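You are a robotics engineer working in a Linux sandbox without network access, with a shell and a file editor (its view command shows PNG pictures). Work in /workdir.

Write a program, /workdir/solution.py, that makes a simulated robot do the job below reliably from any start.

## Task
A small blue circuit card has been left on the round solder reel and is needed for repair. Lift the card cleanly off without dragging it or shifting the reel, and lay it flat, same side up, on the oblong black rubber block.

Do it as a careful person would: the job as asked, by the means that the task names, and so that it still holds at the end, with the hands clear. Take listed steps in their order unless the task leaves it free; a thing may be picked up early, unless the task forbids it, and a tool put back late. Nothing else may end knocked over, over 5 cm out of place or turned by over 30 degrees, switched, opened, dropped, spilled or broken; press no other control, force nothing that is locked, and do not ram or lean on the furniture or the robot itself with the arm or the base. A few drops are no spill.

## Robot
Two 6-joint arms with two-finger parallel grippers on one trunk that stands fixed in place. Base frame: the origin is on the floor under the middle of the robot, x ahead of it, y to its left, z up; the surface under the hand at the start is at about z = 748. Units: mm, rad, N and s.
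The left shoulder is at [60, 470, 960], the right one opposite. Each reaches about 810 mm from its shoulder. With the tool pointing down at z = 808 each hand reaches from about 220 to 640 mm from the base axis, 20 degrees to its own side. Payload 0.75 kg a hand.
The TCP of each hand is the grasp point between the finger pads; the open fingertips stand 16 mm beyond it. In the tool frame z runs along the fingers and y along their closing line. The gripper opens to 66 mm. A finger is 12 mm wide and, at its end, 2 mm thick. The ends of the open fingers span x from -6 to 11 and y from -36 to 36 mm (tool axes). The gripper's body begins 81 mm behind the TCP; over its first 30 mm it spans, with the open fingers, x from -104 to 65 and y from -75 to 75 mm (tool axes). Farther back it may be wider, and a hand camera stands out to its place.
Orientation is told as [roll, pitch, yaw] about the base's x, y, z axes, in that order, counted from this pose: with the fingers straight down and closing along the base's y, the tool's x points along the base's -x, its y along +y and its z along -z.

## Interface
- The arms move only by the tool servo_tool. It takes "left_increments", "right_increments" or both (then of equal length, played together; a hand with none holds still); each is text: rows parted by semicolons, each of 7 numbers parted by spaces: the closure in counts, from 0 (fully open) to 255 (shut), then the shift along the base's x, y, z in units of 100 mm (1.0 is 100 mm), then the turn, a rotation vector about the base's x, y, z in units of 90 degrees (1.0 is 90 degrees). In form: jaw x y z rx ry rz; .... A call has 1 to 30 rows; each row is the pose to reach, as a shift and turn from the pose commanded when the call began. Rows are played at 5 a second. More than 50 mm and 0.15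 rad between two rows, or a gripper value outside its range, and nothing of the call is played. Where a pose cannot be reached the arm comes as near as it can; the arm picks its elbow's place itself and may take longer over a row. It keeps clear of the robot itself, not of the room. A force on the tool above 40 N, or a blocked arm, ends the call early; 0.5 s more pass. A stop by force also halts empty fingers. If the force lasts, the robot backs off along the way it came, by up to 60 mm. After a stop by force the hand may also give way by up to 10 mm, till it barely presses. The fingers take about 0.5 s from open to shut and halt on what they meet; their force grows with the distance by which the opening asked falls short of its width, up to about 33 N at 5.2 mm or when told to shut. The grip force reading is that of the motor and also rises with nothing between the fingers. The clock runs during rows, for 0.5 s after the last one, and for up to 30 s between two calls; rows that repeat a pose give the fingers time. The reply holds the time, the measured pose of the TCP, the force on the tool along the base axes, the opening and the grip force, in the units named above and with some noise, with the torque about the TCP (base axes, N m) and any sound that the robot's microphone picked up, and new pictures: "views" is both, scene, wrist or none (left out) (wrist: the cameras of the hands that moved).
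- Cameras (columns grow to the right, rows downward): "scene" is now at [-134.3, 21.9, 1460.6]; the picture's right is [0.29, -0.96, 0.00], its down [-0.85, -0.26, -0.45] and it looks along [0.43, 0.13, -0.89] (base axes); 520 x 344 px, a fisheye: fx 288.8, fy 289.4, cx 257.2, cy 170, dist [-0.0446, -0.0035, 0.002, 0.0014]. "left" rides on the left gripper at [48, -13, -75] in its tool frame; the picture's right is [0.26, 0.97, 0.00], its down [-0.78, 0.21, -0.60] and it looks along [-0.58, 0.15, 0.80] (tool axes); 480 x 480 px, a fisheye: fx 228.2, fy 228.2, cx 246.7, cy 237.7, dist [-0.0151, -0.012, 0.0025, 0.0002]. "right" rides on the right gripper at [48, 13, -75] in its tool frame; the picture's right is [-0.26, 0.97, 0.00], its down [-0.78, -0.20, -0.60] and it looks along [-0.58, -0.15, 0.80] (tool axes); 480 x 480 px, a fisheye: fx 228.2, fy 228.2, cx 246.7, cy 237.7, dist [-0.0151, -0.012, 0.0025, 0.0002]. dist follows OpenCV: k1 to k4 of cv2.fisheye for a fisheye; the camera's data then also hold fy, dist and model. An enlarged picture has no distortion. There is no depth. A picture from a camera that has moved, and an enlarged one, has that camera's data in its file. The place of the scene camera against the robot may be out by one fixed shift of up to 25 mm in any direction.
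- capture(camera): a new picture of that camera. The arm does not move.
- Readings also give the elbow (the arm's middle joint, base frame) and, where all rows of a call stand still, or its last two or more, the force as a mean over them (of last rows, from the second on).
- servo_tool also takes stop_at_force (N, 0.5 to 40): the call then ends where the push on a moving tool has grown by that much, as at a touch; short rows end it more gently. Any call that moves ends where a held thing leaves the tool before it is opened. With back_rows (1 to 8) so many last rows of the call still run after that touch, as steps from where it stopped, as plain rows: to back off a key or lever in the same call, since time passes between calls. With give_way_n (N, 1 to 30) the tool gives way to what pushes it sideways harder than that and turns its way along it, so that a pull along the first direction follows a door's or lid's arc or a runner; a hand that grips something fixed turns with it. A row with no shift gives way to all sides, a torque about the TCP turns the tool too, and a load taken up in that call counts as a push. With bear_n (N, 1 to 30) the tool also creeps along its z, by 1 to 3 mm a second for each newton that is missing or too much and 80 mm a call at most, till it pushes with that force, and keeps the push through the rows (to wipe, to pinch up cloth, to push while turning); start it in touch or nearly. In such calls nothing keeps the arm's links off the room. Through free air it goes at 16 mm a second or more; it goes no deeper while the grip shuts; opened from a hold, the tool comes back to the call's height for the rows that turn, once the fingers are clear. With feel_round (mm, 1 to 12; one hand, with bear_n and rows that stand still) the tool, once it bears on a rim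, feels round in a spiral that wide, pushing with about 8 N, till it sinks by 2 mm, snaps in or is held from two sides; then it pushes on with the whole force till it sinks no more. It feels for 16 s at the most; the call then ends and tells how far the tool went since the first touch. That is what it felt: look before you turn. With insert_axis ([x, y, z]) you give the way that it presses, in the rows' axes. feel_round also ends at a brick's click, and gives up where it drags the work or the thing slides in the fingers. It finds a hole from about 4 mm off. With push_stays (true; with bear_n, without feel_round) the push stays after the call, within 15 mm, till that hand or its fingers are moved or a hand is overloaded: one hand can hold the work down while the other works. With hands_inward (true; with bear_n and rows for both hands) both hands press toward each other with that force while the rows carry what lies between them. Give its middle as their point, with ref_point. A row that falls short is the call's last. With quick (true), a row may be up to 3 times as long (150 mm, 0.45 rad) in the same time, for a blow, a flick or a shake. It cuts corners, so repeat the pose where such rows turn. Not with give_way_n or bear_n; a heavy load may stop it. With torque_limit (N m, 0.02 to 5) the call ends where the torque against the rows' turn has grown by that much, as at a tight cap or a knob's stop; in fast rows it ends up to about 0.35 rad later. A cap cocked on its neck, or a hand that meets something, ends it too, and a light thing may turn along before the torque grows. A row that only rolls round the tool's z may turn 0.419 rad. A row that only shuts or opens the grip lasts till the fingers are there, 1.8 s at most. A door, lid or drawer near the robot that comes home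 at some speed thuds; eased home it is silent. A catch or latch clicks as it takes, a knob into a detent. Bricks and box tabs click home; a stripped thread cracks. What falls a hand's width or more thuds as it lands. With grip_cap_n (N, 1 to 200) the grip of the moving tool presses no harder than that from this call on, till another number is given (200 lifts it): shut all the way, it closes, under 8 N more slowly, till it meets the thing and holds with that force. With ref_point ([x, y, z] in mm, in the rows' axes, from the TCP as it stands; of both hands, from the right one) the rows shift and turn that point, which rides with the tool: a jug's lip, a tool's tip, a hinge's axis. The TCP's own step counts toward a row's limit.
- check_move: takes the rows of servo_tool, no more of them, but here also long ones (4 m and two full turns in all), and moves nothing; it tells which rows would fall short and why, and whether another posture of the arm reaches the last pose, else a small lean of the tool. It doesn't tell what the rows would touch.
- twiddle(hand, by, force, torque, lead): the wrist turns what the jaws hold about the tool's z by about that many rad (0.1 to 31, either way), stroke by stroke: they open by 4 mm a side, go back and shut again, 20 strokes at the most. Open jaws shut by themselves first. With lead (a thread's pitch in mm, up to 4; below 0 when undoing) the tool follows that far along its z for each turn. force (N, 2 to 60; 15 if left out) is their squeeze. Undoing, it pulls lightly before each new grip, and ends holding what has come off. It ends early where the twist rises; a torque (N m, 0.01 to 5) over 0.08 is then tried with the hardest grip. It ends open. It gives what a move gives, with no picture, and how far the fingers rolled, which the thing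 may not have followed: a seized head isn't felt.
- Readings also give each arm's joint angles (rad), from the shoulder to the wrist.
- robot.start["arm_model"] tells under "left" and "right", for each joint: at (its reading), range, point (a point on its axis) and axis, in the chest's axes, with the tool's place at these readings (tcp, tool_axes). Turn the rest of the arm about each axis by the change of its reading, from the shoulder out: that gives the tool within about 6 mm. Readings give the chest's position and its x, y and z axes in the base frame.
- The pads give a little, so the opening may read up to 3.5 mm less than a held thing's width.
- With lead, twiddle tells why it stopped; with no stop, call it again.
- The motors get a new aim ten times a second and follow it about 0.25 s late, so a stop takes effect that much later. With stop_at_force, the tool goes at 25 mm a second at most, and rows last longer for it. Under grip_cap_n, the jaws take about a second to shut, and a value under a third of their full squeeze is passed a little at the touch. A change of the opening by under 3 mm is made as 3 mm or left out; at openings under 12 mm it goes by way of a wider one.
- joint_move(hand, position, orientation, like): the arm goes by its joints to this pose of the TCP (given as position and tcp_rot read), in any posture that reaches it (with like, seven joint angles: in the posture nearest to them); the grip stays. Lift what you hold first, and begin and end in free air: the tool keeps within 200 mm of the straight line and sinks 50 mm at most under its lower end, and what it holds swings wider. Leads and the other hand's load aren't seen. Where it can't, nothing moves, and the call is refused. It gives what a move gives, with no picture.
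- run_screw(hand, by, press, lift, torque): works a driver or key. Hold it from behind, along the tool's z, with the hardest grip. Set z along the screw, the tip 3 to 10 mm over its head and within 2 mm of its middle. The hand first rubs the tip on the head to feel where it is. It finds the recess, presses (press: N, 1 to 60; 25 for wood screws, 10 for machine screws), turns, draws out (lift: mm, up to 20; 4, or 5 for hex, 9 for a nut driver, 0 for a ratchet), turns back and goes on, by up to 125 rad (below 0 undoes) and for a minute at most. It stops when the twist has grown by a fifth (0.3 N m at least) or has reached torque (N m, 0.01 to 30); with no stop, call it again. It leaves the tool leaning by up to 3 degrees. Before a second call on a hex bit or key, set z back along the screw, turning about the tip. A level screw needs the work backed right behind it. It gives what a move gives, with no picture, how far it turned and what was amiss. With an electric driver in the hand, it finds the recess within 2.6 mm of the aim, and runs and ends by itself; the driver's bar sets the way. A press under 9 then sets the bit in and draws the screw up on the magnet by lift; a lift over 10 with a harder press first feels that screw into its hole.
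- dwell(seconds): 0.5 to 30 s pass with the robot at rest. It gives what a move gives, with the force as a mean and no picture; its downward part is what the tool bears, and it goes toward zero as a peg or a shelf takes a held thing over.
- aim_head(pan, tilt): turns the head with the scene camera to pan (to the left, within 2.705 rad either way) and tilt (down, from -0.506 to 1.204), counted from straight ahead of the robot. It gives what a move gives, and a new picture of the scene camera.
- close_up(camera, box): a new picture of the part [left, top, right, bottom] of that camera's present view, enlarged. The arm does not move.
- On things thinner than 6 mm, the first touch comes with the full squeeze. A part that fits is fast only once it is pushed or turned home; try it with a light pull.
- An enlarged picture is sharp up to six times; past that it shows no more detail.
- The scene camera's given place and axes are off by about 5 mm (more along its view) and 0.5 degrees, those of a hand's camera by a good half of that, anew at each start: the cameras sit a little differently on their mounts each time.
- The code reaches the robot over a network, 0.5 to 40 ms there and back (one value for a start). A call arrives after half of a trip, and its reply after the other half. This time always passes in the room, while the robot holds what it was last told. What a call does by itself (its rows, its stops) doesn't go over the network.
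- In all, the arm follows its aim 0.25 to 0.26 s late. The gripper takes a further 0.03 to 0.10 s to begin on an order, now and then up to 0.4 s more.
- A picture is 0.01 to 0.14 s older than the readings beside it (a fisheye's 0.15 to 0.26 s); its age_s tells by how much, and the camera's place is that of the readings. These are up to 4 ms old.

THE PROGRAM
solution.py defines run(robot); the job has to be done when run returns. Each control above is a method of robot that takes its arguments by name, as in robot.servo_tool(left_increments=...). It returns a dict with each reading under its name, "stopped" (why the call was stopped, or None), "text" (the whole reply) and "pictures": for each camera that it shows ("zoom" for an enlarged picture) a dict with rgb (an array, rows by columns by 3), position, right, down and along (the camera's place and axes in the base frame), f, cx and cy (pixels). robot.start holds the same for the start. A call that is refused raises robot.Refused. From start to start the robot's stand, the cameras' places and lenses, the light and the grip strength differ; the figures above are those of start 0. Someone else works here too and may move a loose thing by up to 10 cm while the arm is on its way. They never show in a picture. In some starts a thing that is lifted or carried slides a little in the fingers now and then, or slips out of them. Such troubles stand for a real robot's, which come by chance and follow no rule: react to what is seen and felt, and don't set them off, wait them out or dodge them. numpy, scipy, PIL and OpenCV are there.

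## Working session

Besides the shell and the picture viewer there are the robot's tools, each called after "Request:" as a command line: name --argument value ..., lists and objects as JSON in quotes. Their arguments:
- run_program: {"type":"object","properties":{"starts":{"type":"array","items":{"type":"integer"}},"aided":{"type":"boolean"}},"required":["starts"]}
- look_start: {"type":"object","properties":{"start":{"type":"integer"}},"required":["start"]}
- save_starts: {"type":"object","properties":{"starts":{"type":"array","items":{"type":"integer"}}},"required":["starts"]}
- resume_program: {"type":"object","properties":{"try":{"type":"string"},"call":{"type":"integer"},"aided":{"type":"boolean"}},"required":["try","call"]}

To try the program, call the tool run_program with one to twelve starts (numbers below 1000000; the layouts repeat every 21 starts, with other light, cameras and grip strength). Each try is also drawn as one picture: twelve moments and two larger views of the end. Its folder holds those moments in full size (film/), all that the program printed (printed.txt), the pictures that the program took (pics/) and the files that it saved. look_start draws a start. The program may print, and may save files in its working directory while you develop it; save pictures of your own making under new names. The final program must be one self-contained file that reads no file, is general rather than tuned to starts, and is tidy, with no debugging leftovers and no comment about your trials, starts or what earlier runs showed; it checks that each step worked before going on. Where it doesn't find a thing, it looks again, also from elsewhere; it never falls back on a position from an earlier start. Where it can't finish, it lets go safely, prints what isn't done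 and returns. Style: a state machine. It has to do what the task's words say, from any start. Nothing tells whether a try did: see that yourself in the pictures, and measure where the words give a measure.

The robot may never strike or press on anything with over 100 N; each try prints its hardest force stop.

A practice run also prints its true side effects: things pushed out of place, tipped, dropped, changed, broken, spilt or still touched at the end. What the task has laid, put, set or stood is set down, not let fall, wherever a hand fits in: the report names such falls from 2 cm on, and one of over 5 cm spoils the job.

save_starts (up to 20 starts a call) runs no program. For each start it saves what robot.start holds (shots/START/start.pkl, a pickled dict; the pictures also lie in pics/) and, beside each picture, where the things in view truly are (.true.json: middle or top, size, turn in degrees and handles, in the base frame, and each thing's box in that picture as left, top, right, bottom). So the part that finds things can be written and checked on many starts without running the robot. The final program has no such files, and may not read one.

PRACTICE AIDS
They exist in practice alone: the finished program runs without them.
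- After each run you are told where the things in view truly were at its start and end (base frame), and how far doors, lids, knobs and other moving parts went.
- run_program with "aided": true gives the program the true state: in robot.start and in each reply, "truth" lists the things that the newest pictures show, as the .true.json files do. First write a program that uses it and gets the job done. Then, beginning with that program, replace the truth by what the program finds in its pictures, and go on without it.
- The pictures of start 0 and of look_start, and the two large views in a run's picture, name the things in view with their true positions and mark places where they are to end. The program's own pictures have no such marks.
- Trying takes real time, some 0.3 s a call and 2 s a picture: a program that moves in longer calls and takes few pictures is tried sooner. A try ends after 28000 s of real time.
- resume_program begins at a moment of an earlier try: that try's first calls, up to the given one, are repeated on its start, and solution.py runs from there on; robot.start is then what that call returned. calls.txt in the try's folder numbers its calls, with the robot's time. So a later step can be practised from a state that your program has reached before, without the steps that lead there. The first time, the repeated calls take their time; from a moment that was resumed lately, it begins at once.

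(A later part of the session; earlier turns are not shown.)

View /workdir/v/a.png

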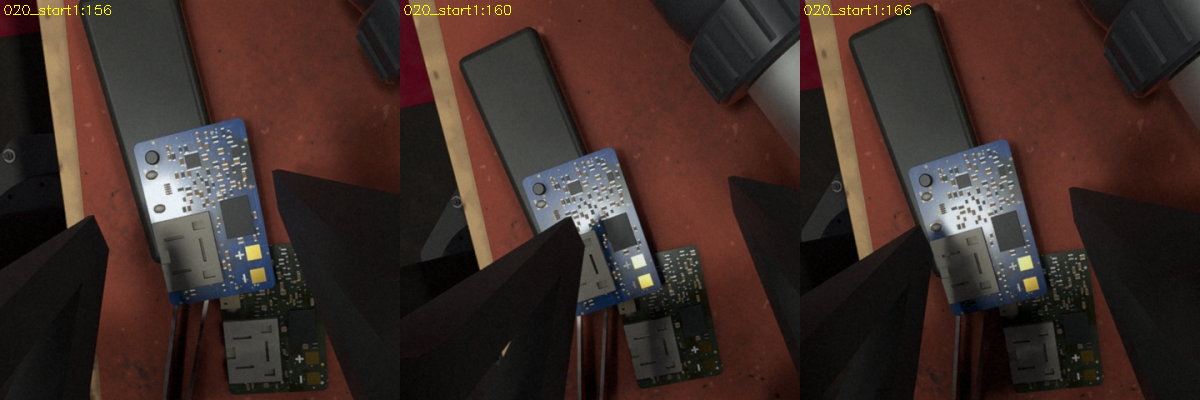

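```bash
cd /workdir && cat build.sh && wc -l src/*.py && cat src/1_geometry.py src/2_vision.py
```

```text
#!/bin/bash
cd /workdir
cat src/1_geometry.py src/2_vision.py src/3_arm.py src/4_job.py > final.py
if [ "$1" = final ]; then cp final.py solution.py; else cat final.py src/debug.py $1 > solution.py; fi
python3 -m py_compile solution.py && wc -l solution.py
  164 src/1_geometry.py
  300 src/2_vision.py
  239 src/3_arm.py
  366 src/4_job.py
   55 src/debug.py
   23 src/exp1.py
   18 src/exp2.py
   40 src/exp3.py
 1205 total
"""Lift the blue circuit card off the solder reel and lay it flat on the black rubber block.

The right hand takes the card by its two long edges where it overhangs the reel. The arm is soft
and its readings are off, so every fine step is steered by the wrist camera, which sees the
fingers, the card and the block in one picture. Units are mm, rad and N.
"""
from collections import Counter
from contextlib import suppress
from dataclasses import dataclass
from enum import Enum, auto
from itertools import product

import cv2
import numpy as np
from scipy.spatial.transform import Rotation

# ------------------------------------------------------------------------------------ geometry

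X, Y, UP = np.eye(3)


def unit(v):
    return v / np.linalg.norm(v, axis=-1, keepdims=True)


def turn(rotation_vector):
    return Rotation.from_rotvec(rotation_vector).as_matrix()


def turn_of(matrix):
    return Rotation.from_matrix(matrix).as_rotvec()


@dataclass
class Pose:
    """A frame: `a @ b` chains frames, `a(points)` maps points out of the frame."""
    R: np.ndarray
    p: np.ndarray

    @staticmethod
    def from_axes(axes, position):
        u, _, v = np.linalg.svd(np.array(axes, float).T)
        return Pose(u @ v, np.array(position, float))

    @staticmethod
    def flat(position, yaw=0.0):
        return Pose(turn(UP * yaw), np.array(position, float))

    def __matmul__(self, other):
        return Pose(self.R @ other.R, self(other.p))

    def __call__(self, points):
        return np.asarray(points, float) @ self.R.T + self.p

    def inv(self):
        return Pose(self.R.T, -self.R.T @ self.p)

    def moved(self, shift, spin=(0, 0, 0)):
        """Shifted along and turned about the outer axes."""
        return Pose(turn(spin) @ self.R, self.p + shift)

    def way_to(self, other):
        """The shift and turn that lead to the other pose, as six numbers."""
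        return np.r_[other.p - self.p, turn_of(other.R @ self.R.T)]

    def facing(self, direction):
        """The same slab, with its long axis counted the way of the direction."""
        return self if self.R[:, 0] @ direction >= 0 else self @ Pose.flat([0, 0, 0], np.pi)

    @property
    def yaw(self):
        return np.arctan2(self.R[1, 0], self.R[0, 0])

    @property
    def slope(self):
        return np.arccos(np.clip(self.R[2, 2], -1, 1))


@dataclass
class Slab:
    """A flat oblong thing. Its frame is in the middle of its top, with x along its length."""
    length: float
    width: float
    thickness: float
    edge_radius: float
    corner_radius: float

    def corners(self, margin=0.0, z=0.0):
        return np.array([[i * (self.length / 2 + margin), j * (self.width / 2 + margin), z]
                         for i, j in product((1, -1), repeat=2)])

    def outline(self, eye):
        """The four sides as they stand out for an eye at that point."""
        half, radius = np.array([self.length, self.width]) / 2, self.edge_radius
        sides = []
        for axis, sign in product((0, 1), (1, -1)):
            outward, along = np.eye(3)[axis] * sign, np.eye(3)[1 - axis]
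            flank_shows = eye @ outward > half[axis] - radius
            base = outward * (half[axis] - radius) + UP * (radius - self.thickness if flank_shows else -radius)
            normal = unit(np.cross(along, eye - base))
            normal *= np.sign(normal @ outward)
            span = half[1 - axis] - self.corner_radius
            steps = np.linspace(-span, span, int(2 * span) + 1)[:, None]
            sides.append((base + radius * normal + steps * along, normal, along))
        return sides


CARD = Slab(49, 32, 1, 0, 2.5)
BLOCK = Slab(78, 28, 8, 2, 4)
REEL_RADIUS = 22.5
LABEL_RADIUS = 20.5

FULL_OPENING = 66.0
TIP_FRONT, TIP_BACK, TIP_Z = 8.0, -2.0, 16.0    # corners of a fingertip, in tool axes
BACK_FLARE = np.radians(20)                     # a finger widens by this angle behind its tip
BACK_EDGE = Pose(turn(Y * BACK_FLARE), np.array([TIP_BACK, 0, TIP_Z]))


def label_outline(_eye):
    """The rim of the reel's round label."""
    angles = np.arange(0, 2 * np.pi, 1 / LABEL_RADIUS)
    outward = np.stack([np.cos(angles), np.sin(angles), 0 * angles], 1)
    return [(LABEL_RADIUS * outward, outward, np.cross(UP, outward))]


def finger_outline(_eye):
    """The tip, back edge and front edge of each wide open finger, in tool axes."""
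    sides = []
    for sign in (1, -1):
        y = sign * FULL_OPENING / 2
        for corner, along, steps, outward in (
                ([TIP_FRONT, y, TIP_Z], -X, np.arange(1, 9.1, 0.5), -sign * Y),
                ([TIP_BACK, y, TIP_Z], [-0.34, sign * 0.1, -0.94], np.arange(1, 23), -sign * Y),
                ([TIP_FRONT, y + sign * 1.5, TIP_Z], [0.17, sign * 0.42, -0.89], np.arange(1, 23), X)):
            along = unit(np.array(along))
            sides.append((corner + steps[:, None] * along, outward, along))
    return sides


def finger_points(openings, sides, heights, margin=0.0):
    """Points round the fingers at those heights above their tips, in tool axes."""
    opening, side, height, across, through = np.meshgrid(openings, sides, heights, np.linspace(0, 1, 5), (0, 1))
    back, front = TIP_BACK - 0.36 * height - margin, TIP_FRONT + 0.19 * height + margin
    inner, outer = 0.1 * height - margin / 2, 1.5 + 0.48 * height + margin
    return np.stack([back + across * (front - back), side * (opening / 2 + inner + through * (outer - inner)),
                     TIP_Z - height], -1).reshape(-1, 3)


def distance_from_reel(points, reel):
    """How near the points come to the reel whose top has that middle; below 0 if any is inside it."""
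    beyond = np.stack([np.hypot(*(points - reel)[:, :2].T) - REEL_RADIUS, points[:, 2] - reel[2]])
    return np.min(np.hypot(*np.maximum(beyond, 0)) + np.minimum(beyond.max(0), 0))


def leaning_fingers(lean, along, depth):
    """The fingers astride a card, in its frame, pointing down and by `lean` toward its +x end.

    The lowest corner of their tips is at x = along, and `depth` below the card's underside.
    """
    cos, sin = np.cos(lean), np.sin(lean)
    axes = np.array([[cos, 0, sin], [0, -1, 0], [sin, 0, -cos]]).T
    return Pose(axes, np.array([along, 0, -CARD.thickness - depth]) - axes @ [TIP_BACK, 0, TIP_Z])


# -------------------------------------------------------------------------------------- vision

class View:
    """A picture with its camera, and the parts of it where nearer things are in the way."""

    def __init__(self, picture):
        self.rgb = picture["rgb"].astype(np.float32)
        self.pose = Pose.from_axes([picture[axis] for axis in ("right", "down", "along")], picture["position"])
        self.focal = np.array([picture["f"], picture.get("fy", picture["f"])])
        self.centre = np.array([picture["cx"], picture["cy"]])
        self.fisheye = picture["dist"] if picture.get("model") == "fisheye" else None
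        self.hidden = np.zeros(self.rgb.shape[:2], np.uint8)

    def project(self, points):
        local = self.pose.inv()(points)
        if self.fisheye is None:
            return self.centre + self.focal * local[..., :2] / np.maximum(local[..., 2:], 1e-3)
        radius = np.hypot(local[..., 0], local[..., 1])
        angle = np.arctan2(radius, local[..., 2])
        bent = angle * (1 + sum(k * angle ** (2 * i + 2) for i, k in enumerate(self.fisheye)))
        return self.centre + self.focal * local[..., :2] * (bent / np.maximum(radius, 1e-9))[..., None]

    def sample(self, pixels):
        """The colours at a 2-d array of pixels, and which of them are in plain view."""
        pixels = np.clip(pixels, -1e4, 1e4).astype(np.float32)
        rgb = cv2.remap(self.rgb, pixels, None, cv2.INTER_LINEAR, borderMode=cv2.BORDER_REPLICATE)
        return rgb, cv2.remap(self.hidden, pixels, None, cv2.INTER_NEAREST, borderValue=1) == 0

    def plan(self, frame, half_x, half_y, step):
        """A view from straight above of the frame's xy plane."""
        x, y = np.meshgrid(*(np.linspace(-half, half, 2 * int(half / step) + 1) for half in (half_x, half_y)))
        return self.sample(self.project(frame(np.stack([x, y, 0 * x], -1))))

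    def hide(self, points):
        pixels = np.clip(self.project(points), -3000, 3000).astype(np.int32)
        cv2.fillConvexPoly(self.hidden, cv2.convexHull(pixels), 1)

    def box_round(self, points):
        """A square within the picture that takes in the points."""
        pixels, size = self.project(points), np.array(self.hidden.shape[::-1])
        half = np.clip(np.ptp(pixels, axis=0).max() / 2, 40, 150)
        middle = np.clip((pixels.min(0) + pixels.max(0)) / 2, half, size - half)
        return [int(edge) for edge in (*(middle - half), *(middle + half))]


def blueness(rgb):
    return (rgb[..., 2] - rgb[..., :2].max(-1)) / (rgb.max(-1) + 15)


def greenness(rgb):
    return (rgb[..., 1] - rgb[..., ::2].max(-1)) / (rgb.max(-1) + 15)


def greyness(rgb):
    return (rgb.min(-1) - rgb.max(-1)) / (rgb.max(-1) + 15)


def darkness(rgb):
    return -0.5 * np.log(rgb.max(-1) + 15)


def fine_detail(rgb):
    light = np.log(rgb.mean(-1) + 20)
    return np.clip(abs(light - cv2.medianBlur(light, 5)) / 0.08, 0, 1)


def find_edges(view, points, outward, along, reach, feature):
    """Search across an outline, `reach` mm either way, for where the feature drops.

    Gives the edges' pixels, their normals (mm per pixel), and which were found and were in view.
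    """
    pixels = view.project(points)
    tangent = view.project(points + along) - pixels
    scale = np.median(np.linalg.norm(tangent, axis=1))
    tangent = unit(tangent)
    normal = np.stack([-tangent[:, 1], tangent[:, 0]], 1)
    normal *= np.sign(((view.project(points + outward) - pixels) * normal).sum(1))[:, None]

    def strips(offsets):
        grid = pixels[:, None] + offsets[..., None] * normal[:, None]
        samples = [view.sample(grid + tangent[:, None] * aside * scale) for aside in (-0.33, 0, 0.33)]
        return np.mean([rgb for rgb, _ in samples], 0), samples[1][1]

    step = 0.5
    blur = round(max(2.0, 0.55 * scale) / step)
    span = int(np.ceil(max(reach * scale, 1.5) / step))
    rgb, seen = strips(np.arange(-span - 2 * blur, span + 2 * blur + 1)[None] * step)
    value = feature(cv2.blur(rgb, (blur | 1, 1)))
    tried = np.arange(-span, span + 1)
    inner, outer = tried + span + blur, tried + span + 3 * blur
    drop = (value[:, inner] - value[:, outer]) * (seen[:, inner] & seen[:, outer])
    best = np.argmax(drop * (1 - 0.3 * (tried / span) ** 2), 1)
    offset = tried[best] * step
    for _ in range(2):
        rgb, _ = strips(offset[:, None] + np.arange(-blur, blur + 1) * step)
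        beyond = rgb[:, -2:].mean(1, keepdims=True)
        contrast = rgb[:, :2].mean(1, keepdims=True) - beyond
        inside = np.clip(((rgb - beyond) * contrast).sum(2) / ((contrast ** 2).sum(2) + 1), 0, 1)
        offset = offset + (inside.sum(1) - blur - 0.5) * step
    in_view = seen[:, inner[span]] & seen[:, outer[span]]
    found = in_view & (drop[np.arange(len(points)), best] > 0.06)
    return pixels + offset[:, None] * normal, normal / scale, found, in_view


@dataclass
class Fit:
    """A fitted pose with, for each side, the edge points in view and those that bear it out."""
    pose: Pose
    in_view: np.ndarray
    agreeing: np.ndarray

    def holds(self, share, sides):
        """Whether so many sides are each borne out by that share of their points."""
        return np.sum((self.agreeing >= 5) & (self.agreeing >= share * self.in_view)) >= sides


def fit_outline(view, outline, guess, feature, leeway, reaches=(3, 3, 1.5, 0.8, 0.6)):
    """Fit an outline to the picture's edges. `leeway` says how far the guess may be off."""
    pose, stiffness = guess, 1 / np.square(leeway)
    probes = np.diag([0.01] * 3 + [1e-4] * 3)
    for reach in reaches:
        sides = outline(pose.inv()(view.pose.p))
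        points, outward, along = (np.concatenate([np.broadcast_to(side[i], side[0].shape) for side in sides])
                                  for i in range(3))
        edges, normals, found, in_view = find_edges(view, pose(points), outward @ pose.R.T, along @ pose.R.T,
                                                    reach, feature)

        def miss(trial):
            return ((view.project(trial(points)) - edges) * normals).sum(1)

        for _ in range(6):
            error = miss(pose)
            slopes = np.stack([(miss(pose.moved(d[:3], d[3:])) - error) / d.sum() for d in probes], 1)
            weight = found / (1 + (error / max(0.12, reach / 5)) ** 2) / 0.3 ** 2
            change = -np.linalg.solve(slopes.T @ (slopes * weight[:, None]) + np.diag(stiffness),
                                      slopes.T @ (weight * error) + stiffness * guess.way_to(pose))
            pose = pose.moved(change[:3], change[3:])
    side_of = np.repeat(np.arange(len(sides)), [len(side[0]) for side in sides])
    return Fit(pose, np.bincount(side_of, in_view), np.bincount(side_of, found & (abs(miss(pose)) < 0.35)))


def rim_step(rims, cap):
    """How much the first channel drops across each side, from -1 to 1, for the mean and worst side."""
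    steps = [np.clip(inner[..., 0] / (inner[..., -1] + 0.05) - outer[..., 0] / (outer[..., -1] + 0.05), -cap, cap)
             * np.minimum(inner[..., -1], outer[..., -1]) / cap for inner, outer in rims]
    return np.mean(steps, 0), np.min(steps, 0)


class CardLook:
    """Blue and full of small parts. From afar, the reel's green label beside it tells it too."""
    slab = CARD

    def __init__(self, label_weight=0.0):
        self.label_weight = label_weight

    @staticmethod
    def channels(rgb):
        return [np.clip(blueness(rgb), -0.4, 0.15), np.clip((blueness(rgb) - 0.02) / 0.2, 0, 1),
                np.clip((greenness(rgb) - 0.15) / 0.15, 0, 1), fine_detail(rgb)]

    def score(self, inside, rims):
        mean, worst = rim_step(rims, 0.4)
        around = np.max([outer for _, outer in rims], 0)
        blue = np.minimum(inside[..., 1] / 0.45, 1) - around[..., 1]
        label = np.minimum(around[..., 2] / 0.4, 1) - 3 * inside[..., 2]
        detail = np.minimum(inside[..., 3] / 0.4, 1)
        return 0.7 * mean + 0.3 * worst + 0.6 * blue + 0.4 * (detail - 1) + self.label_weight * label


class BlockLook:
    """Plain, not bright and with little colour, on a coloured ground."""
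    slab = BLOCK

    @staticmethod
    def channels(rgb):
        unlike = (np.clip((rgb.max(-1) - 170) / 50, 0, 1) + np.clip((-greyness(rgb) - 0.22) / 0.15, 0, 1)
                  + 0.5 * fine_detail(rgb))
        return [np.clip(greyness(rgb), -0.45, -0.15), unlike]

    @staticmethod
    def score(inside, rims):
        mean, worst = rim_step(rims, 0.25)
        return 0.6 * mean + 0.4 * worst - inside[..., 1] / (inside[..., -1] + 0.05)


def box_mean(image, width, height, dx=0.0, dy=0.0):
    mean = cv2.blur(image, (int(width) | 1, int(height) | 1), borderType=cv2.BORDER_CONSTANT)
    return cv2.warpAffine(mean, np.float32([[1, 0, -dx], [0, 1, -dy]]), image.shape[1::-1])


def search_slab(view, look, centre, half, heights=(0,), step=1.5):
    """The likeliest flat places of a slab within `half` of the centre, as (score, pose), best first."""
    eye, cells = view.pose.p, int(half / step)
    size, length, width = 2 * cells + 1, look.slab.length / step, look.slab.width / step
    band = max(1, round(3 / step))
    gap = band / 2 + 0.7
    found = []
    for height in heights:
        middle = centre + (centre - eye) * height / (centre[2] - eye[2])
        rgb, seen = (cv2.resize(layer.astype(np.float32), (size, size), interpolation=cv2.INTER_AREA)
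                     for layer in view.plan(Pose.flat(middle), (cells + 0.5) * step, (cells + 0.5) * step, step / 2))
        layers = np.dstack([channel * seen for channel in look.channels(rgb)] + [seen]).astype(np.float32)
        for degrees in range(0, 180, 6):
            turned = cv2.warpAffine(layers, cv2.getRotationMatrix2D((cells, cells), degrees, 1), (size, size))
            rims = [[box_mean(turned, band, width - 3, dx=sign * (length / 2 + g)) for g in (-gap, gap)]
                    for sign in (1, -1)]
            rims += [[box_mean(turned, length - 3, band, dy=sign * (width / 2 + g)) for g in (-gap, gap)]
                     for sign in (1, -1)]
            score = look.score(box_mean(turned, length - 2, width - 2), rims).astype(np.float32)
            for _ in range(2):
                _, best, _, (x, y) = cv2.minMaxLoc(score)
                offset = Pose.flat([(x - cells) * step, (y - cells) * step, 0])
                found.append((best, Pose.flat(middle, np.radians(degrees)) @ offset))
                cv2.circle(score, (x, y), int(length / 2), -9, -1)
    distinct = []
    for score, pose in sorted(found, key=lambda entry: -entry[0]):
        if all(np.linalg.norm(np.cross(unit(other.p - eye), pose.p - eye)) > look.slab.width / 2
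               for _, other in distinct):
            distinct.append((score, pose))
    return distinct[:3]


def fit_card(view, guess):
    """The card's pose near the guess, or None."""
    fit = fit_outline(view, CARD.outline, guess, lambda rgb: np.maximum(blueness(rgb), -0.15),
                      [5, 5, 15, 0.08, 0.08, 0.1])
    return fit.pose if fit.holds(0.45, 3) and fit.agreeing.sum() > 0.55 * fit.in_view.sum() else None


def is_blue(view, card):
    rgb, seen = view.plan(card, CARD.length / 2 - 1, CARD.width / 2 - 1, 0.5)
    return np.mean(seen & (blueness(rgb) > 0.1)) > 0.12


def shows_parts(view, card):
    """Whether the side with the parts is up; the other is plain."""
    rgb, seen = view.plan(card, CARD.length / 2 - 1.5, CARD.width / 2 - 1.5, 0.5)
    fine, coarse = (cv2.GaussianBlur(np.log(rgb.mean(-1) + 20), (0, 0), sigma) for sigma in (1, 3.2))
    return np.sum(seen & (abs(fine - coarse) > 0.05)) > 0.22 * seen.sum()


def fit_block(view, guess):
    """The pose of the level block near the guess, or None."""
    fit = fit_outline(view, BLOCK.outline, Pose.flat(guess.p, guess.yaw), greyness, [5, 5, 15, 0.002, 0.002, 0.1])
    return fit.pose if fit.holds(0.6, 3) and fit.agreeing.sum() > 0.6 * fit.in_view.sum() else None


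def track_block(view, last):
    """The pose of a block that is mostly hidden, within a few mm of where it last was, or None."""
    fits = [fit_outline(view, BLOCK.outline, Pose.flat(last([dx, dy, 0]), last.yaw), greyness,
                        [5, 5, 2, 0.002, 0.002, 0.03], reaches=(2.5, 1.5, 0.8, 0.6))
            for dx, dy in ((0, 0), (0, 4), (0, -4), (4, 0), (-4, 0))]
    fit = max(fits, key=lambda each: 2 * each.agreeing.sum() - each.in_view.sum())
    if not fit.holds(0.5, 2) or fit.agreeing.sum() < 0.6 * fit.in_view.sum():
        return None
    if fit.agreeing[:2].min() >= 5:
        return fit.pose
    sight = fit.pose.p - view.pose.p    # with an end hidden, its size tells little of its height
    return fit.pose.moved(sight * (last.p[2] - fit.pose.p[2]) / sight[2])


def find_card(view, centre, half, heights=(-24, -12, 0, 12, 24)):
    fits = (fit_card(view, pose) for score, pose in search_slab(view, CardLook(0.3), centre, half, heights) if score > 0.4)
    return next((card for card in fits if card and is_blue(view, card)), None)


def find_block(view, centre, half, heights=(-12, 0, 12)):
    fits = (fit_block(view, pose) for score, pose in search_slab(view, BlockLook(), centre, half, heights) if score > 0.3)
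    return next(filter(None, fits), None)


def find_reel(view, card):
    """The middle of the reel's top in the card's frame, from the part of its label that shows, or None."""
    view.hide(card(CARD.corners(0.5)))
    top = card @ Pose.flat(-UP * CARD.thickness)
    (points, outward, _), = label_outline(None)
    steps = np.arange(-30, 31.0)
    middles = np.array([[x, y, 0] for x, y in product(steps, steps)])
    (inner, inner_seen), (outer, outer_seen) = (
        view.sample(view.project(top(middles[:, None] + points[::2] + d * outward[::2]))) for d in (-1, 1))
    drop = np.clip(greenness(inner), 0, 0.3) - np.clip(greenness(outer), 0, 0.3)
    guess = top @ Pose.flat(middles[np.argmax((drop * (inner_seen & outer_seen)).sum(1))])
    fit = fit_outline(view, label_outline, guess, lambda rgb: np.maximum(greenness(rgb), 0),
                      [3, 3, 0.01, 1e-4, 1e-4, 1e-4], reaches=(1.2, 0.8))
    middle = card.inv()(fit.pose.p)
    return middle if fit.agreeing[0] >= 25 and np.linalg.norm(middle) < REEL_RADIUS else None


def find_fingers(view, guess):
    """The true pose of the wide open fingers, or None if they don't stand out from the ground."""
    points, outward = (np.concatenate([np.broadcast_to(side[i], side[0].shape) for side in finger_outline(None)])[::3]
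                       for i in range(2))
    shifts = np.array(list(product(np.arange(-10, 10.1, 0.8), repeat=3)))
    inner, outer = (darkness(view.sample(view.project(guess(shifts[:, None] + points + d * outward)))[0])
                    for d in (-0.9, 0.9))
    best = guess @ Pose.flat(shifts[np.argmax(np.clip(inner - outer, -0.3, 0.3).mean(1))])
    fit = fit_outline(view, finger_outline, best, darkness, [5, 5, 5, 0.004, 0.004, 0.004], reaches=(1.2, 0.8, 0.6))
    return fit.pose if fit.holds(0.7, 5) else None
```

```bash
cd /workdir && cat src/3_arm.py
```

```text
# ----------------------------------------------------------------------------------------- arm

HAND, IDLE_HAND = "right", "left"
FINGERS_DOWN = np.diag([-1.0, 1.0, -1.0])


class Halted(Exception):
    """A step cannot go on."""


def rows_text(closure, ways):
    return "; ".join(f"{closure} " + " ".join(f"{value:.5f}" for value in (*way[:3] / 100, *way[3:] / (np.pi / 2)))
                     for way in ways)


class Kinematics:
    """The chain of the six working joints, from the robot's own description."""
    LIMIT_MARGIN = 0.06
    LEAST_ELBOW_BEND = 0.74    # a straighter arm wavers, and reads forces that aren't there

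    def __init__(self, start):
        model = start["arm_model"][HAND]
        chest = Pose.from_axes(start["chest axes"], start["chest position"])
        self.joints = [i for i, (low, high) in enumerate(model["range"]) if high > low]
        self.zero, points, axes, limits = (np.array(model[key], float)[self.joints]
                                           for key in ("at", "point", "axis", "range"))
        self.points, self.axes = chest(points), unit(axes @ chest.R.T)
        self.tool = chest @ Pose.from_axes(model["tool_axes"], model["tcp"])
        self.low, self.high = limits[:, 0] + self.LIMIT_MARGIN, limits[:, 1] - self.LIMIT_MARGIN
        self.low[2] = self.LEAST_ELBOW_BEND
        self.shoulder = self.points[1]

    def forward(self, angles):
        """The tool's pose and Jacobian."""
        link, axes, points = Pose.flat([0, 0, 0]), [], []
        for axis, point, angle in zip(self.axes, self.points, angles - self.zero):
            axes.append(link.R @ axis)
            points.append(link(point))
            rotation = turn(axis * angle)
            link = link @ Pose(rotation, point - rotation @ point)
        tool = link @ self.tool
        return tool, np.hstack([np.cross(axes, tool.p - np.array(points)), axes]).T

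    def inverse(self, goal, angles):
        """The joint angles for a tool pose, sought from the given ones, or None."""
        for _ in range(25):
            tool, jacobian = self.forward(angles)
            change = np.linalg.lstsq(jacobian, tool.way_to(goal), rcond=None)[0]
            angles = angles + change / max(1, abs(change).max() / 0.3)
            angles[2] = max(angles[2], 0.1)
            if abs(change).max() < 1e-5:
                return angles
        return None


class Arm:
    """Moves the soft arm by its joints.

    A joint stands still until its command leads it by enough to overcome its load and friction.
    The lead for the load is learnt from each move; that for friction is given only while it moves.
    """
    PLAY = np.array([2, 22, 6, 3, 4, 2.5]) / 1000        # about half of each joint's dead band
    SCATTER = np.array([1.5, 4, 4, 2, 2, 2]) / 1000      # how exactly each joint can be set
    LEARNING = np.array([0.4, 0.7, 0.3, 0.3, 0.3, 0.3])
    SHOULDER = np.eye(6)[1]

    def __init__(self, robot):
        self.robot, self.chain = robot, Kinematics(robot.start)
        self.closure = 0
        self.read(robot.start)
        self.command, self.sag = self.angles.copy(), np.zeros(6)

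    def read(self, reply):
        """Take in a reply. The position is read more finely than the angles, so it refines them."""
        angles = np.array(reply[f"{HAND}_joint angles"])[self.chain.joints]
        tool, jacobian = self.chain.forward(angles)
        self.angles = angles + np.linalg.pinv(jacobian[:3]) @ (reply[f"{HAND}_position"] - tool.p)
        self.tool, self.jacobian = self.chain.forward(self.angles)
        self.opening = reply[f"{HAND}_opening"]
        self.reply = reply
        if reply.get("stopped"):
            self.command = self.angles + self.lead(self.SHOULDER)
            raise Halted(reply["stopped"])

    def lead(self, directions=0):
        return self.sag + directions * self.PLAY

    def angles_for(self, tool, near):
        angles = self.chain.inverse(tool, near)
        if angles is None:
            raise Halted("the pose is out of reach")
        return angles

    def swing(self, tool):
        """Move by the joints through free air. From then on the robot's own command is known exactly."""
        goal, like = self.angles_for(tool, self.angles), np.zeros(7)
        like[self.chain.joints] = command = goal + self.lead(np.sign(goal - self.angles))
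        aim = self.chain.forward(command)[0]
        orientation = Rotation.from_matrix(aim.R @ FINGERS_DOWN).as_euler("xyz")
        self.read(self.robot.joint_move(hand=HAND, position=aim.p.tolist(), orientation=orientation.tolist(),
                                        like=like.tolist()))
        self.command = command
        self.sag += np.maximum(self.LEARNING, self.SHOULDER) * (goal - self.angles)

    def play(self, commands, **options):
        """Send joint commands as rows, with more rows between where the steps are too long."""
        rows, last = [], self.command
        for command in commands:
            way = self.chain.forward(last)[0].way_to(self.chain.forward(command)[0])
            count = int(max(np.linalg.norm(way[:3]) / 45, np.linalg.norm(way[3:]) / 0.14)) + 1
            rows += list(np.linspace(last, command, count + 1)[1:])
            last = command
        for first in range(0, len(rows), 30):
            origin, batch = self.chain.forward(self.command)[0], rows[first:first + 30]
            text = rows_text(self.closure, [origin.way_to(self.chain.forward(row)[0]) for row in batch])
            self.read(self.robot.servo_tool(**{f"{HAND}_increments": text}, **options))
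            self.command = batch[-1]

    def follow(self, path):
        """Run through joint angles, and learn from what each joint falls short by."""
        steps = np.diff([self.angles, *path], axis=0)
        directions = np.sign(steps) * (abs(steps) > 1e-4)
        commands = [angles + self.lead(direction) for angles, direction in zip(path, directions)]
        self.play([self.angles + self.lead(directions[0]), *commands, *[commands[-1]] * 3,
                   *[path[-1] + self.lead()] * 2])
        self.sag += self.LEARNING * (path[-1] - self.angles)

    def reaches(self, tool):
        angles = self.chain.inverse(tool, self.angles)
        return angles is not None and all((self.chain.low < angles) & (angles < self.chain.high))

    def within_reach(self, tool):
        """The pose, drawn level toward the shoulder as far as is needed."""
        inward = unit((self.chain.shoulder - tool.p) * [1, 1, 0])
        nearer = (tool.moved(inward * distance) for distance in range(0, 300, 6))
        return next(filter(self.reaches, nearer), self.tool)

    def go(self, tool, step=25):
        """Move the tool along a straight line, by `step` mm a row."""
        way, path = self.tool.way_to(tool), [self.angles]
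        count = int(max(np.linalg.norm(way[:3]) / step, np.linalg.norm(way[3:]) / 0.1)) + 1
        for share in np.arange(1, count + 1) / count:
            path.append(self.angles_for(self.tool.moved(way[:3] * share, way[3:] * share), path[-1]))
        self.follow(path[1:])

    def nudge(self, way, gauge):
        """Make a small move with the fewest joints that will do, since each adds its stick-slip.

        The gauge turns a way into shares of what may be left of it.
        """
        wanted, effect = gauge @ way, gauge @ self.jacobian

        def plan(used):
            change = np.linalg.lstsq(effect * used, wanted, rcond=None)[0] * used
            left = effect @ change - wanted
            return abs(left).max() > 0.7, left @ left + np.sum((effect * used * self.SCATTER) ** 2), change

        plans = [plan(np.array(used)) for used in product((0, 1), repeat=6) if any(used)]
        change = min(plans, key=lambda entry: entry[:2])[2]
        count = int(np.linalg.norm(way[:3]) / 3) + 1
        self.follow([self.angles + change * (k + 1) / count for k in range(count)])

    @property
    def arc(self):
        """The tool's way for each mm that the shoulder alone lifts it."""
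        return self.jacobian[:3] @ self.SHOULDER / (self.jacobian[2] @ self.SHOULDER)

    def raise_by_shoulder(self, height):
        """Lift or lower with one joint alone, so that no other can set off first and push sideways."""
        change, start = self.SHOULDER * height / (self.jacobian[2] @ self.SHOULDER), self.tool.p[2]
        self.follow([self.angles + change * share for share in (1 / 3, 2 / 3, 1)])
        return self.tool.p[2] - start

    def set_jaws(self, opening, **options):
        self.closure = round(255 * (1 - opening / FULL_OPENING))
        self.play([self.command] * 2, **options)


class Hand(Arm):
    """The arm with its wrist camera, and what that has shown of the hand's true pose."""

    def __init__(self, robot):
        super().__init__(robot)
        self.lens = View(robot.start["pictures"][HAND])
        self.camera = self.tool.inv() @ self.lens.pose    # the camera, in the tool's frame as read
        self.mount = self.camera.inv()                    # the fingers, in the camera's frame
        self.tilt = Pose.flat([0, 0, 0])                  # how the hand is truly turned against its reading
        self.calibrated = False

    @property
    def fingers(self):
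        return self.tool @ self.tilt @ self.camera @ self.mount

    def tool_for(self, fingers):
        return fingers @ (self.tilt @ self.camera @ self.mount).inv()

    def steer(self, fingers, frame, tolerance):
        """True if the fingers are at that pose, within a tolerance taken in the frame; else move them on."""
        way = self.tool.way_to(self.tool_for(fingers))
        lever = np.eye(6)
        lever[:3, 3:] = np.cross(np.eye(3), frame.p - fingers.p).T
        gauge = np.kron(np.eye(2), frame.R.T) @ lever / np.array(tolerance)[:, None]
        if abs(gauge @ way).max() < 1:
            return True
        if np.linalg.norm(way[:3]) > 11:
            self.go(self.tool_for(fingers), step=5)
        else:
            self.nudge(way, gauge)
        return False

    def look(self, points=None):
        """A wrist picture with the fingers masked: enlarged round the points, or the whole of it."""
        if points is None:
            view = View(self.robot.capture(camera=HAND)["pictures"][HAND])
        else:
            self.lens.pose = self.tool @ self.tilt @ self.camera
            view = View(self.robot.close_up(camera=HAND, box=self.lens.box_round(points))["pictures"]["zoom"])
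        self.camera = self.tool.inv() @ view.pose
        view.pose = self.tool @ self.tilt @ self.camera
        for side, height in product((1, -1), range(-1, 69, 10)) if self.calibrated else ():
            view.hide(self.fingers(finger_points(self.opening, side, (height, height + 10), margin=1.0)))
        return view

    def calibrate(self):
        """Measure where the wide open fingers are before the camera."""
        view = self.look(self.fingers([[x, y, z] for x, y, z in product((-10, 20), (-48, 48), (0, 20))]))
        fingers = find_fingers(view, self.fingers)
        if fingers:
            self.mount, self.calibrated = view.pose.inv() @ fingers, True

    def level_by(self, view, thing):
        """Correct the hand's tilt, and the view, by a thing that lies level. Gives its corrected pose."""
        spin = turn(np.cross(thing.R[:, 2], UP))
        correction = Pose(spin, self.tool.p - spin @ self.tool.p)
        self.tilt = self.tool.inv() @ correction @ self.tool @ self.tilt
        view.pose = correction @ view.pose
        return correction @ thing
```

```bash
cd /workdir && cat src/4_job.py
```

```text
# ----------------------------------------------------------------------------------------- job

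WORK_AREA = np.array([430.0, 20.0, 775.0])    # the middle of the bench top that the hand can reach
HEAD_VIEWS = ((0.0, 0.85), (0.25, 0.95), (-0.25, 0.75))
HIGH = 1120.0                                 # a height at which the hands are out of the way
VIEW_LEAN = np.radians(25)
LEANS = np.radians(np.arange(18, 33.1, 1.5))
GRIP_OPENING = 42.0
GRIP_FORCE = 10.0
DEEP_GRIP = 4.5                               # of the fingertips below an overhanging card
SHALLOW_GRIP = 1.2                            # where something may lie under them
REEL_CLEARANCE = 2.0
CARRY_HEIGHT = 15.0


class State(Enum):
    SURVEY = auto()
    FIND_CARD = auto()
    MEASURE = auto()
    APPROACH = auto()
    GRIP = auto()
    LIFT = auto()
    FIND_BLOCK = auto()
    CARRY = auto()
    LOWER = auto()
    RELEASE = auto()
    VERIFY = auto()
    RETREAT = auto()
    RECOVER = auto()
    GIVE_UP = auto()
    DONE = auto()


class Job:
    """One method for each state; each does its step, checks it and names the next state."""
    MOST_VISITS = 7

    def __init__(self, robot):
        self.robot, self.hand = robot, Hand(robot)
        self.visits = Counter()
        self.card = self.block = self.reel = None    # where they were last seen
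        self.on_reel = self.overhangs = False
        self.parts_up = None                         # which side of the card was up at first
        self.hold = None                             # the fingers, in the card's frame
        self.trouble = "the card was not seen to lie flat on the rubber block"
        self.leads = []                              # places where the card may be

    def run(self):
        state = State.SURVEY
        while state is not State.DONE:
            self.visits[state] += 1
            if self.visits[state] > self.MOST_VISITS:
                state = State.GIVE_UP
            try:
                state = getattr(self, state.name.lower())()
            except (Halted, self.robot.Refused) as reason:
                print(f"{state.name} was halted: {reason}")
                state = State.RECOVER

    # -- moving

    def outward(self, slab):
        return slab.facing(slab.p - self.hand.chain.shoulder)

    def viewpoint(self, place, height):
        """The tool's pose for looking down on a place, as near to over it as the arm reaches."""
        fingers = Pose.flat(place.p + UP * height, place.yaw) @ leaning_fingers(VIEW_LEAN, 18, 0)
        return self.hand.within_reach(self.hand.tool_for(fingers))

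    def rise(self, height, step=10):
        self.hand.go(self.hand.tool.moved(UP * height), step)

    def break_contact(self):
        """Lift the hand cleanly by a few mm."""
        risen = 0
        for _ in range(6):
            risen += self.hand.raise_by_shoulder(10 - risen)
            if risen > 4:
                return
        raise Halted("the hand does not rise")

    def bring_card(self, card, step):
        self.hand.go(self.hand.tool_for(card @ self.hold), step)

    def goal(self, short=0.0):
        """The card's place on the block, or so many mm short of it."""
        return self.block @ Pose.flat([-short, 0, CARD.thickness])

    def gap(self):
        return self.card.p[2] - self.goal().p[2]

    def holding(self):
        return self.hand.closure == 255 and -4 < self.hand.opening - CARD.width < 2

    def lies_on_block(self):
        offset = abs(self.goal().inv()(self.card.p))
        return all(offset < [14, 7, 5]) and self.card.slope < np.radians(8)

    # -- seeing

    def see_card(self, leeway=50):
        """Measure the card anew near where it was. Gives the view, or None if it isn't there."""
        view = self.hand.look(self.card(CARD.corners(leeway - 28)))
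        card = fit_card(view, self.card) or find_card(view, self.card.p, leeway)
        if card is None:
            return None
        self.card = self.outward(card)
        return view

    def see_held(self, points):
        """A view of the points with the held card masked; it also shows if the card has slid."""
        self.card = self.hand.fingers @ self.hold.inv()
        view = self.hand.look(points)
        self.card = fit_card(view, self.card) or self.card
        self.hold = self.card.inv() @ self.hand.fingers
        view.hide(self.card(CARD.corners(0.7)))
        return view

    def see_block(self):
        """Seek the block in the whole wrist picture, then measure it in an enlarged one."""
        def look(points=None):
            view = self.hand.look(points)
            view.hide(self.card(CARD.corners(0.7)))
            return view

        for score, pose in search_slab(look(), BlockLook(), self.block.p, 150, (-12, 0, 12)):
            block = score > 0.3 and find_block(look(pose(BLOCK.corners(25))), pose.p, 60)
            if block:
                self.block = self.outward(block)
                return True
        return False

    def see_block_below(self):
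        """Follow the block while the held card hides most of it."""
        card = self.hand.fingers @ self.hold.inv()
        block = track_block(self.see_held(np.vstack([self.block(BLOCK.corners(12)), card(CARD.corners(8))])), self.block)
        self.block = block or self.block
        return block is not None

    # -- holding

    def clearance(self, hold):
        """The room between the reel and the fingers as they close, counted up to what is wanted."""
        if self.reel is None:
            return REEL_CLEARANCE
        points = finger_points((CARD.width, GRIP_OPENING), (1, -1), np.arange(0, 35, 0.5))
        return min(distance_from_reel((self.card @ hold)(points), self.reel), REEL_CLEARANCE)

    def plan_hold(self, depth):
        """The hold nearest the card's middle that clears the reel, with the least lean that is in reach."""
        places = [place.moved(UP * height) for place in (self.card, self.goal()) for height in (0, CARRY_HEIGHT)]
        for lean in LEANS:
            alongs = sorted(np.arange(-18, 19 + depth, 0.25), key=abs)
            hold = max((leaning_fingers(lean, along, depth) for along in alongs), key=self.clearance)
            if all(self.hand.reaches(self.hand.tool_for(place @ hold)) for place in places):
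                break
        return hold

    def line_up(self, height, tolerance, tries):
        """Steer the fingers to that height over their hold, looking again after each step."""
        planned = self.card
        for _ in range(tries):
            view = self.see_card()
            if not view or np.linalg.norm(self.card.p - planned.p) > 15:
                raise Halted("the card is not where it was")
            if self.on_reel:
                self.card = self.hand.level_by(view, self.card)
            fingers = (self.card @ self.hold).moved(UP * height)
            tip = fingers @ BACK_EDGE
            if self.hand.steer(fingers, tip if self.overhangs else Pose(self.card.R, tip.p), tolerance):
                return True
        return False

    # -- states

    def survey(self):
        """With both hands out of the way, note from the head what may be the card and the block."""
        hand = self.hand
        climb = HIGH - hand.reply[f"{IDLE_HAND}_position"][2]
        ways = [np.r_[UP * climb * k / 6, 0, 0, 0] for k in range(1, 7)]
        self.robot.servo_tool(**{f"{IDLE_HAND}_increments": rows_text(0, ways)})
        hand.swing(hand.within_reach(hand.tool.moved(UP * (HIGH - hand.tool.p[2]))))
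        pan, tilt = HEAD_VIEWS[(self.visits[State.SURVEY] - 1) % len(HEAD_VIEWS)]
        scene = View(self.robot.aim_head(pan=pan, tilt=tilt)["pictures"]["scene"])
        box = scene.box_round(WORK_AREA + np.array([[-190, 0, 0], [190, 0, 0], [0, -200, 0], [0, 200, 0]]))
        view = View(self.robot.close_up(camera="scene", box=box)["pictures"]["zoom"])
        self.leads = [pose.p for _, pose in search_slab(view, CardLook(0.5), WORK_AREA, 220, step=2)[:2]]
        self.block = self.outward(search_slab(view, BlockLook(), WORK_AREA - UP * 10, 220, step=2)[0][1])
        return State.FIND_CARD

    def find_card(self):
        """Make sure of the card from well above, and from several sides, since it may glare."""
        lead = self.leads.pop(0)
        over = WORK_AREA + np.clip(lead - WORK_AREA, -60, 60)
        for aside in ([-20, -20, 0], [-80, -10, 0], [20, 20, 0]):
            self.hand.swing(self.viewpoint(Pose.flat(over + aside, np.pi / 2), 200))
            card = find_card(self.hand.look(Pose.flat(lead)(CARD.corners(85))), lead, 120)
            if card:
                self.card = self.outward(card)
                return State.MEASURE
        return State.FIND_CARD if self.leads else State.SURVEY

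    def measure(self):
        """From close by, measure the fingers, the card and what it lies on."""
        hand, parts_up = self.hand, None
        hand.go(self.viewpoint(self.card, 100))
        self.see_card(leeway=80)
        for height, aside in ((45, 0), (35, -10), (55, 15)):
            hand.go(self.viewpoint(self.card @ Pose.flat([0, aside, 0]), height), step=15)
            if not hand.calibrated:
                hand.calibrate()
            view = hand.calibrated and self.see_card()
            if not view:
                continue
            parts_up, reel = shows_parts(view, self.card), find_reel(view, self.card)
            self.on_reel = reel is not None
            if self.on_reel:
                self.card = hand.level_by(view, self.card)
                self.reel = self.card(reel)
            if self.on_reel or self.reel is not None and self.card.p[2] < self.reel[2] - 8:
                break
        if parts_up is None:
            return State.RECOVER
        if self.parts_up is None:
            self.parts_up = parts_up
        if parts_up != self.parts_up or self.card.slope > np.radians(30):
            self.trouble = "the card has turned over or stands on edge, and is not on the rubber block"
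            return State.GIVE_UP
        self.see_block()
        if np.linalg.norm(self.card.p - self.block.p) < 16 and self.visits[State.VERIFY] < self.visits[State.LIFT]:
            return State.VERIFY
        return State.APPROACH

    def approach(self):
        """Bring the fingers astride the card: well down where it overhangs, else barely below its edges."""
        self.hold = self.plan_hold(DEEP_GRIP)
        self.overhangs = self.on_reel and self.clearance(self.hold) > REEL_CLEARANCE / 2
        if not self.overhangs:
            self.hold = self.plan_hold(SHALLOW_GRIP)
        self.hand.set_jaws(GRIP_OPENING, grip_cap_n=GRIP_FORCE)
        self.bring_card(self.card.moved(UP * 24), step=10)
        if not self.line_up(10, [1.5, 1.2, 2.5, 0.025, 0.04, 0.025], tries=12):
            return State.RECOVER
        if self.overhangs:
            return State.GRIP if self.line_up(0, [1.1, 0.7, 1.9, 0.03, 0.06, 0.03], tries=12) else State.RECOVER
        self.line_up(0, [3, 2.5, 1.2, 0.04, 0.08, 0.06], tries=3)    # the ground may keep them from going so low
        return State.GRIP

    def grip(self):
        hand = self.hand
        hand.set_jaws(CARD.width + 3.5)
        hand.set_jaws(0)
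        if not self.holding() or not self.see_card():
            return State.RECOVER
        self.hold = self.card.inv() @ hand.fingers
        return State.LIFT

    def lift(self):
        lying = self.card
        self.break_contact()
        self.bring_card(lying.moved(UP * (CARRY_HEIGHT if self.on_reel else 2 * CARRY_HEIGHT)), step=4)
        self.see_held(lying(CARD.corners(22)))
        return State.FIND_BLOCK if self.holding() else State.RECOVER

    def find_block(self):
        """Carry the card level to where the whole block shows beyond it, and measure that."""
        for short, aside in ((80, 0), (80, -35), (120, 0)):
            stand_off = self.goal(short) @ Pose.flat([0, aside, 0])
            stand_off.p[2] = max(self.card.p[2], self.block.p[2] + 25)
            self.hand.go(self.hand.within_reach(self.hand.tool_for(stand_off @ self.hold)), step=15)
            self.see_held(stand_off(CARD.corners(22)))
            if not self.holding():
                return State.RECOVER
            if self.see_block():
                return State.CARRY
        return State.FIND_BLOCK

    def carry(self):
        self.bring_card(self.goal(35).moved(UP * 20), step=12)
        if not self.see_block_below():
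            return State.RECOVER
        self.bring_card(self.goal().moved(self.hand.arc * 13), step=8)
        return State.LOWER

    def lower(self):
        """Line the card up over the block, then sink it by the shoulder till it all but touches."""
        hand = self.hand
        for _ in range(6):
            if not self.see_block_below() or not self.holding():
                return State.RECOVER
            above = self.goal().moved(hand.arc * np.clip(self.gap(), 7, 13))
            if hand.steer(above @ self.hold, above, [3, 1.3, 3, 0.04, 0.04, 0.05]):
                break
        for _ in range(8):
            gap = self.gap()
            if gap < 2:
                return State.RELEASE
            sunk = -hand.raise_by_shoulder(-max(gap - 4, min(gap - 1, 3)))
            if not self.see_block_below() or not self.holding():
                return State.RECOVER
            if gap < 3.5 and sunk < 0.5:
                return State.RELEASE
        return State.RECOVER

    def release(self):
        self.hand.set_jaws(GRIP_OPENING)
        self.break_contact()
        self.rise(20)
        self.hand.set_jaws(FULL_OPENING)
        return State.VERIFY

    def verify(self):
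        for height, aside in ((None, 0), (45, -15), (60, 15)):
            if height:
                self.hand.go(self.viewpoint(self.goal() @ Pose.flat([0, aside, 0]), height), step=10)
            view = self.hand.look(self.block(BLOCK.corners(15)))
            card = fit_card(view, self.card) or find_card(view, self.goal().p, 60)
            if card:
                self.card, same_side_up = self.outward(card), shows_parts(view, card) == self.parts_up
                view.hide(card(CARD.corners(0.7)))
                block = track_block(view, self.block)
                self.block = block or self.block
                if block and same_side_up and self.lies_on_block():
                    return State.RETREAT
        return State.RECOVER

    def retreat(self):
        with suppress(Halted):
            self.hand.go(self.hand.within_reach(self.hand.tool.moved(UP * 100)), step=15)
        print("The card lies flat on the block.")
        return State.DONE

    def recover(self):
        """Back off upward. Go on with the card if it is still held, else seek it again."""
        hand = self.hand
        if hand.closure == 255:
            self.card = hand.fingers @ self.hold.inv()
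        if self.holding() and self.visits[State.LIFT]:
            self.rise(max(self.block.p[2] + 30 - self.card.p[2], 3), step=5)
            hand.swing(hand.tool.moved(UP * 3))
            self.card = hand.fingers @ self.hold.inv()
            return State.FIND_BLOCK
        hand.set_jaws(max(hand.opening, GRIP_OPENING))
        self.rise(40)
        hand.set_jaws(FULL_OPENING)
        if self.card is None:
            return State.SURVEY
        self.leads = [np.r_[self.card.p[:2], WORK_AREA[2]]]
        return State.FIND_CARD

    def give_up(self):
        """Set down what is held, and get clear."""
        hand = self.hand
        with suppress(Halted, self.robot.Refused):
            for _ in range(12 if self.holding() else 0):
                if hand.raise_by_shoulder(-6) > -1:
                    break
        with suppress(Halted, self.robot.Refused):
            hand.set_jaws(max(hand.opening, GRIP_OPENING))
            self.rise(60)
        print(f"Not done: {self.trouble}.")
        return State.DONE


def run(robot):
    Job(robot).run()
```

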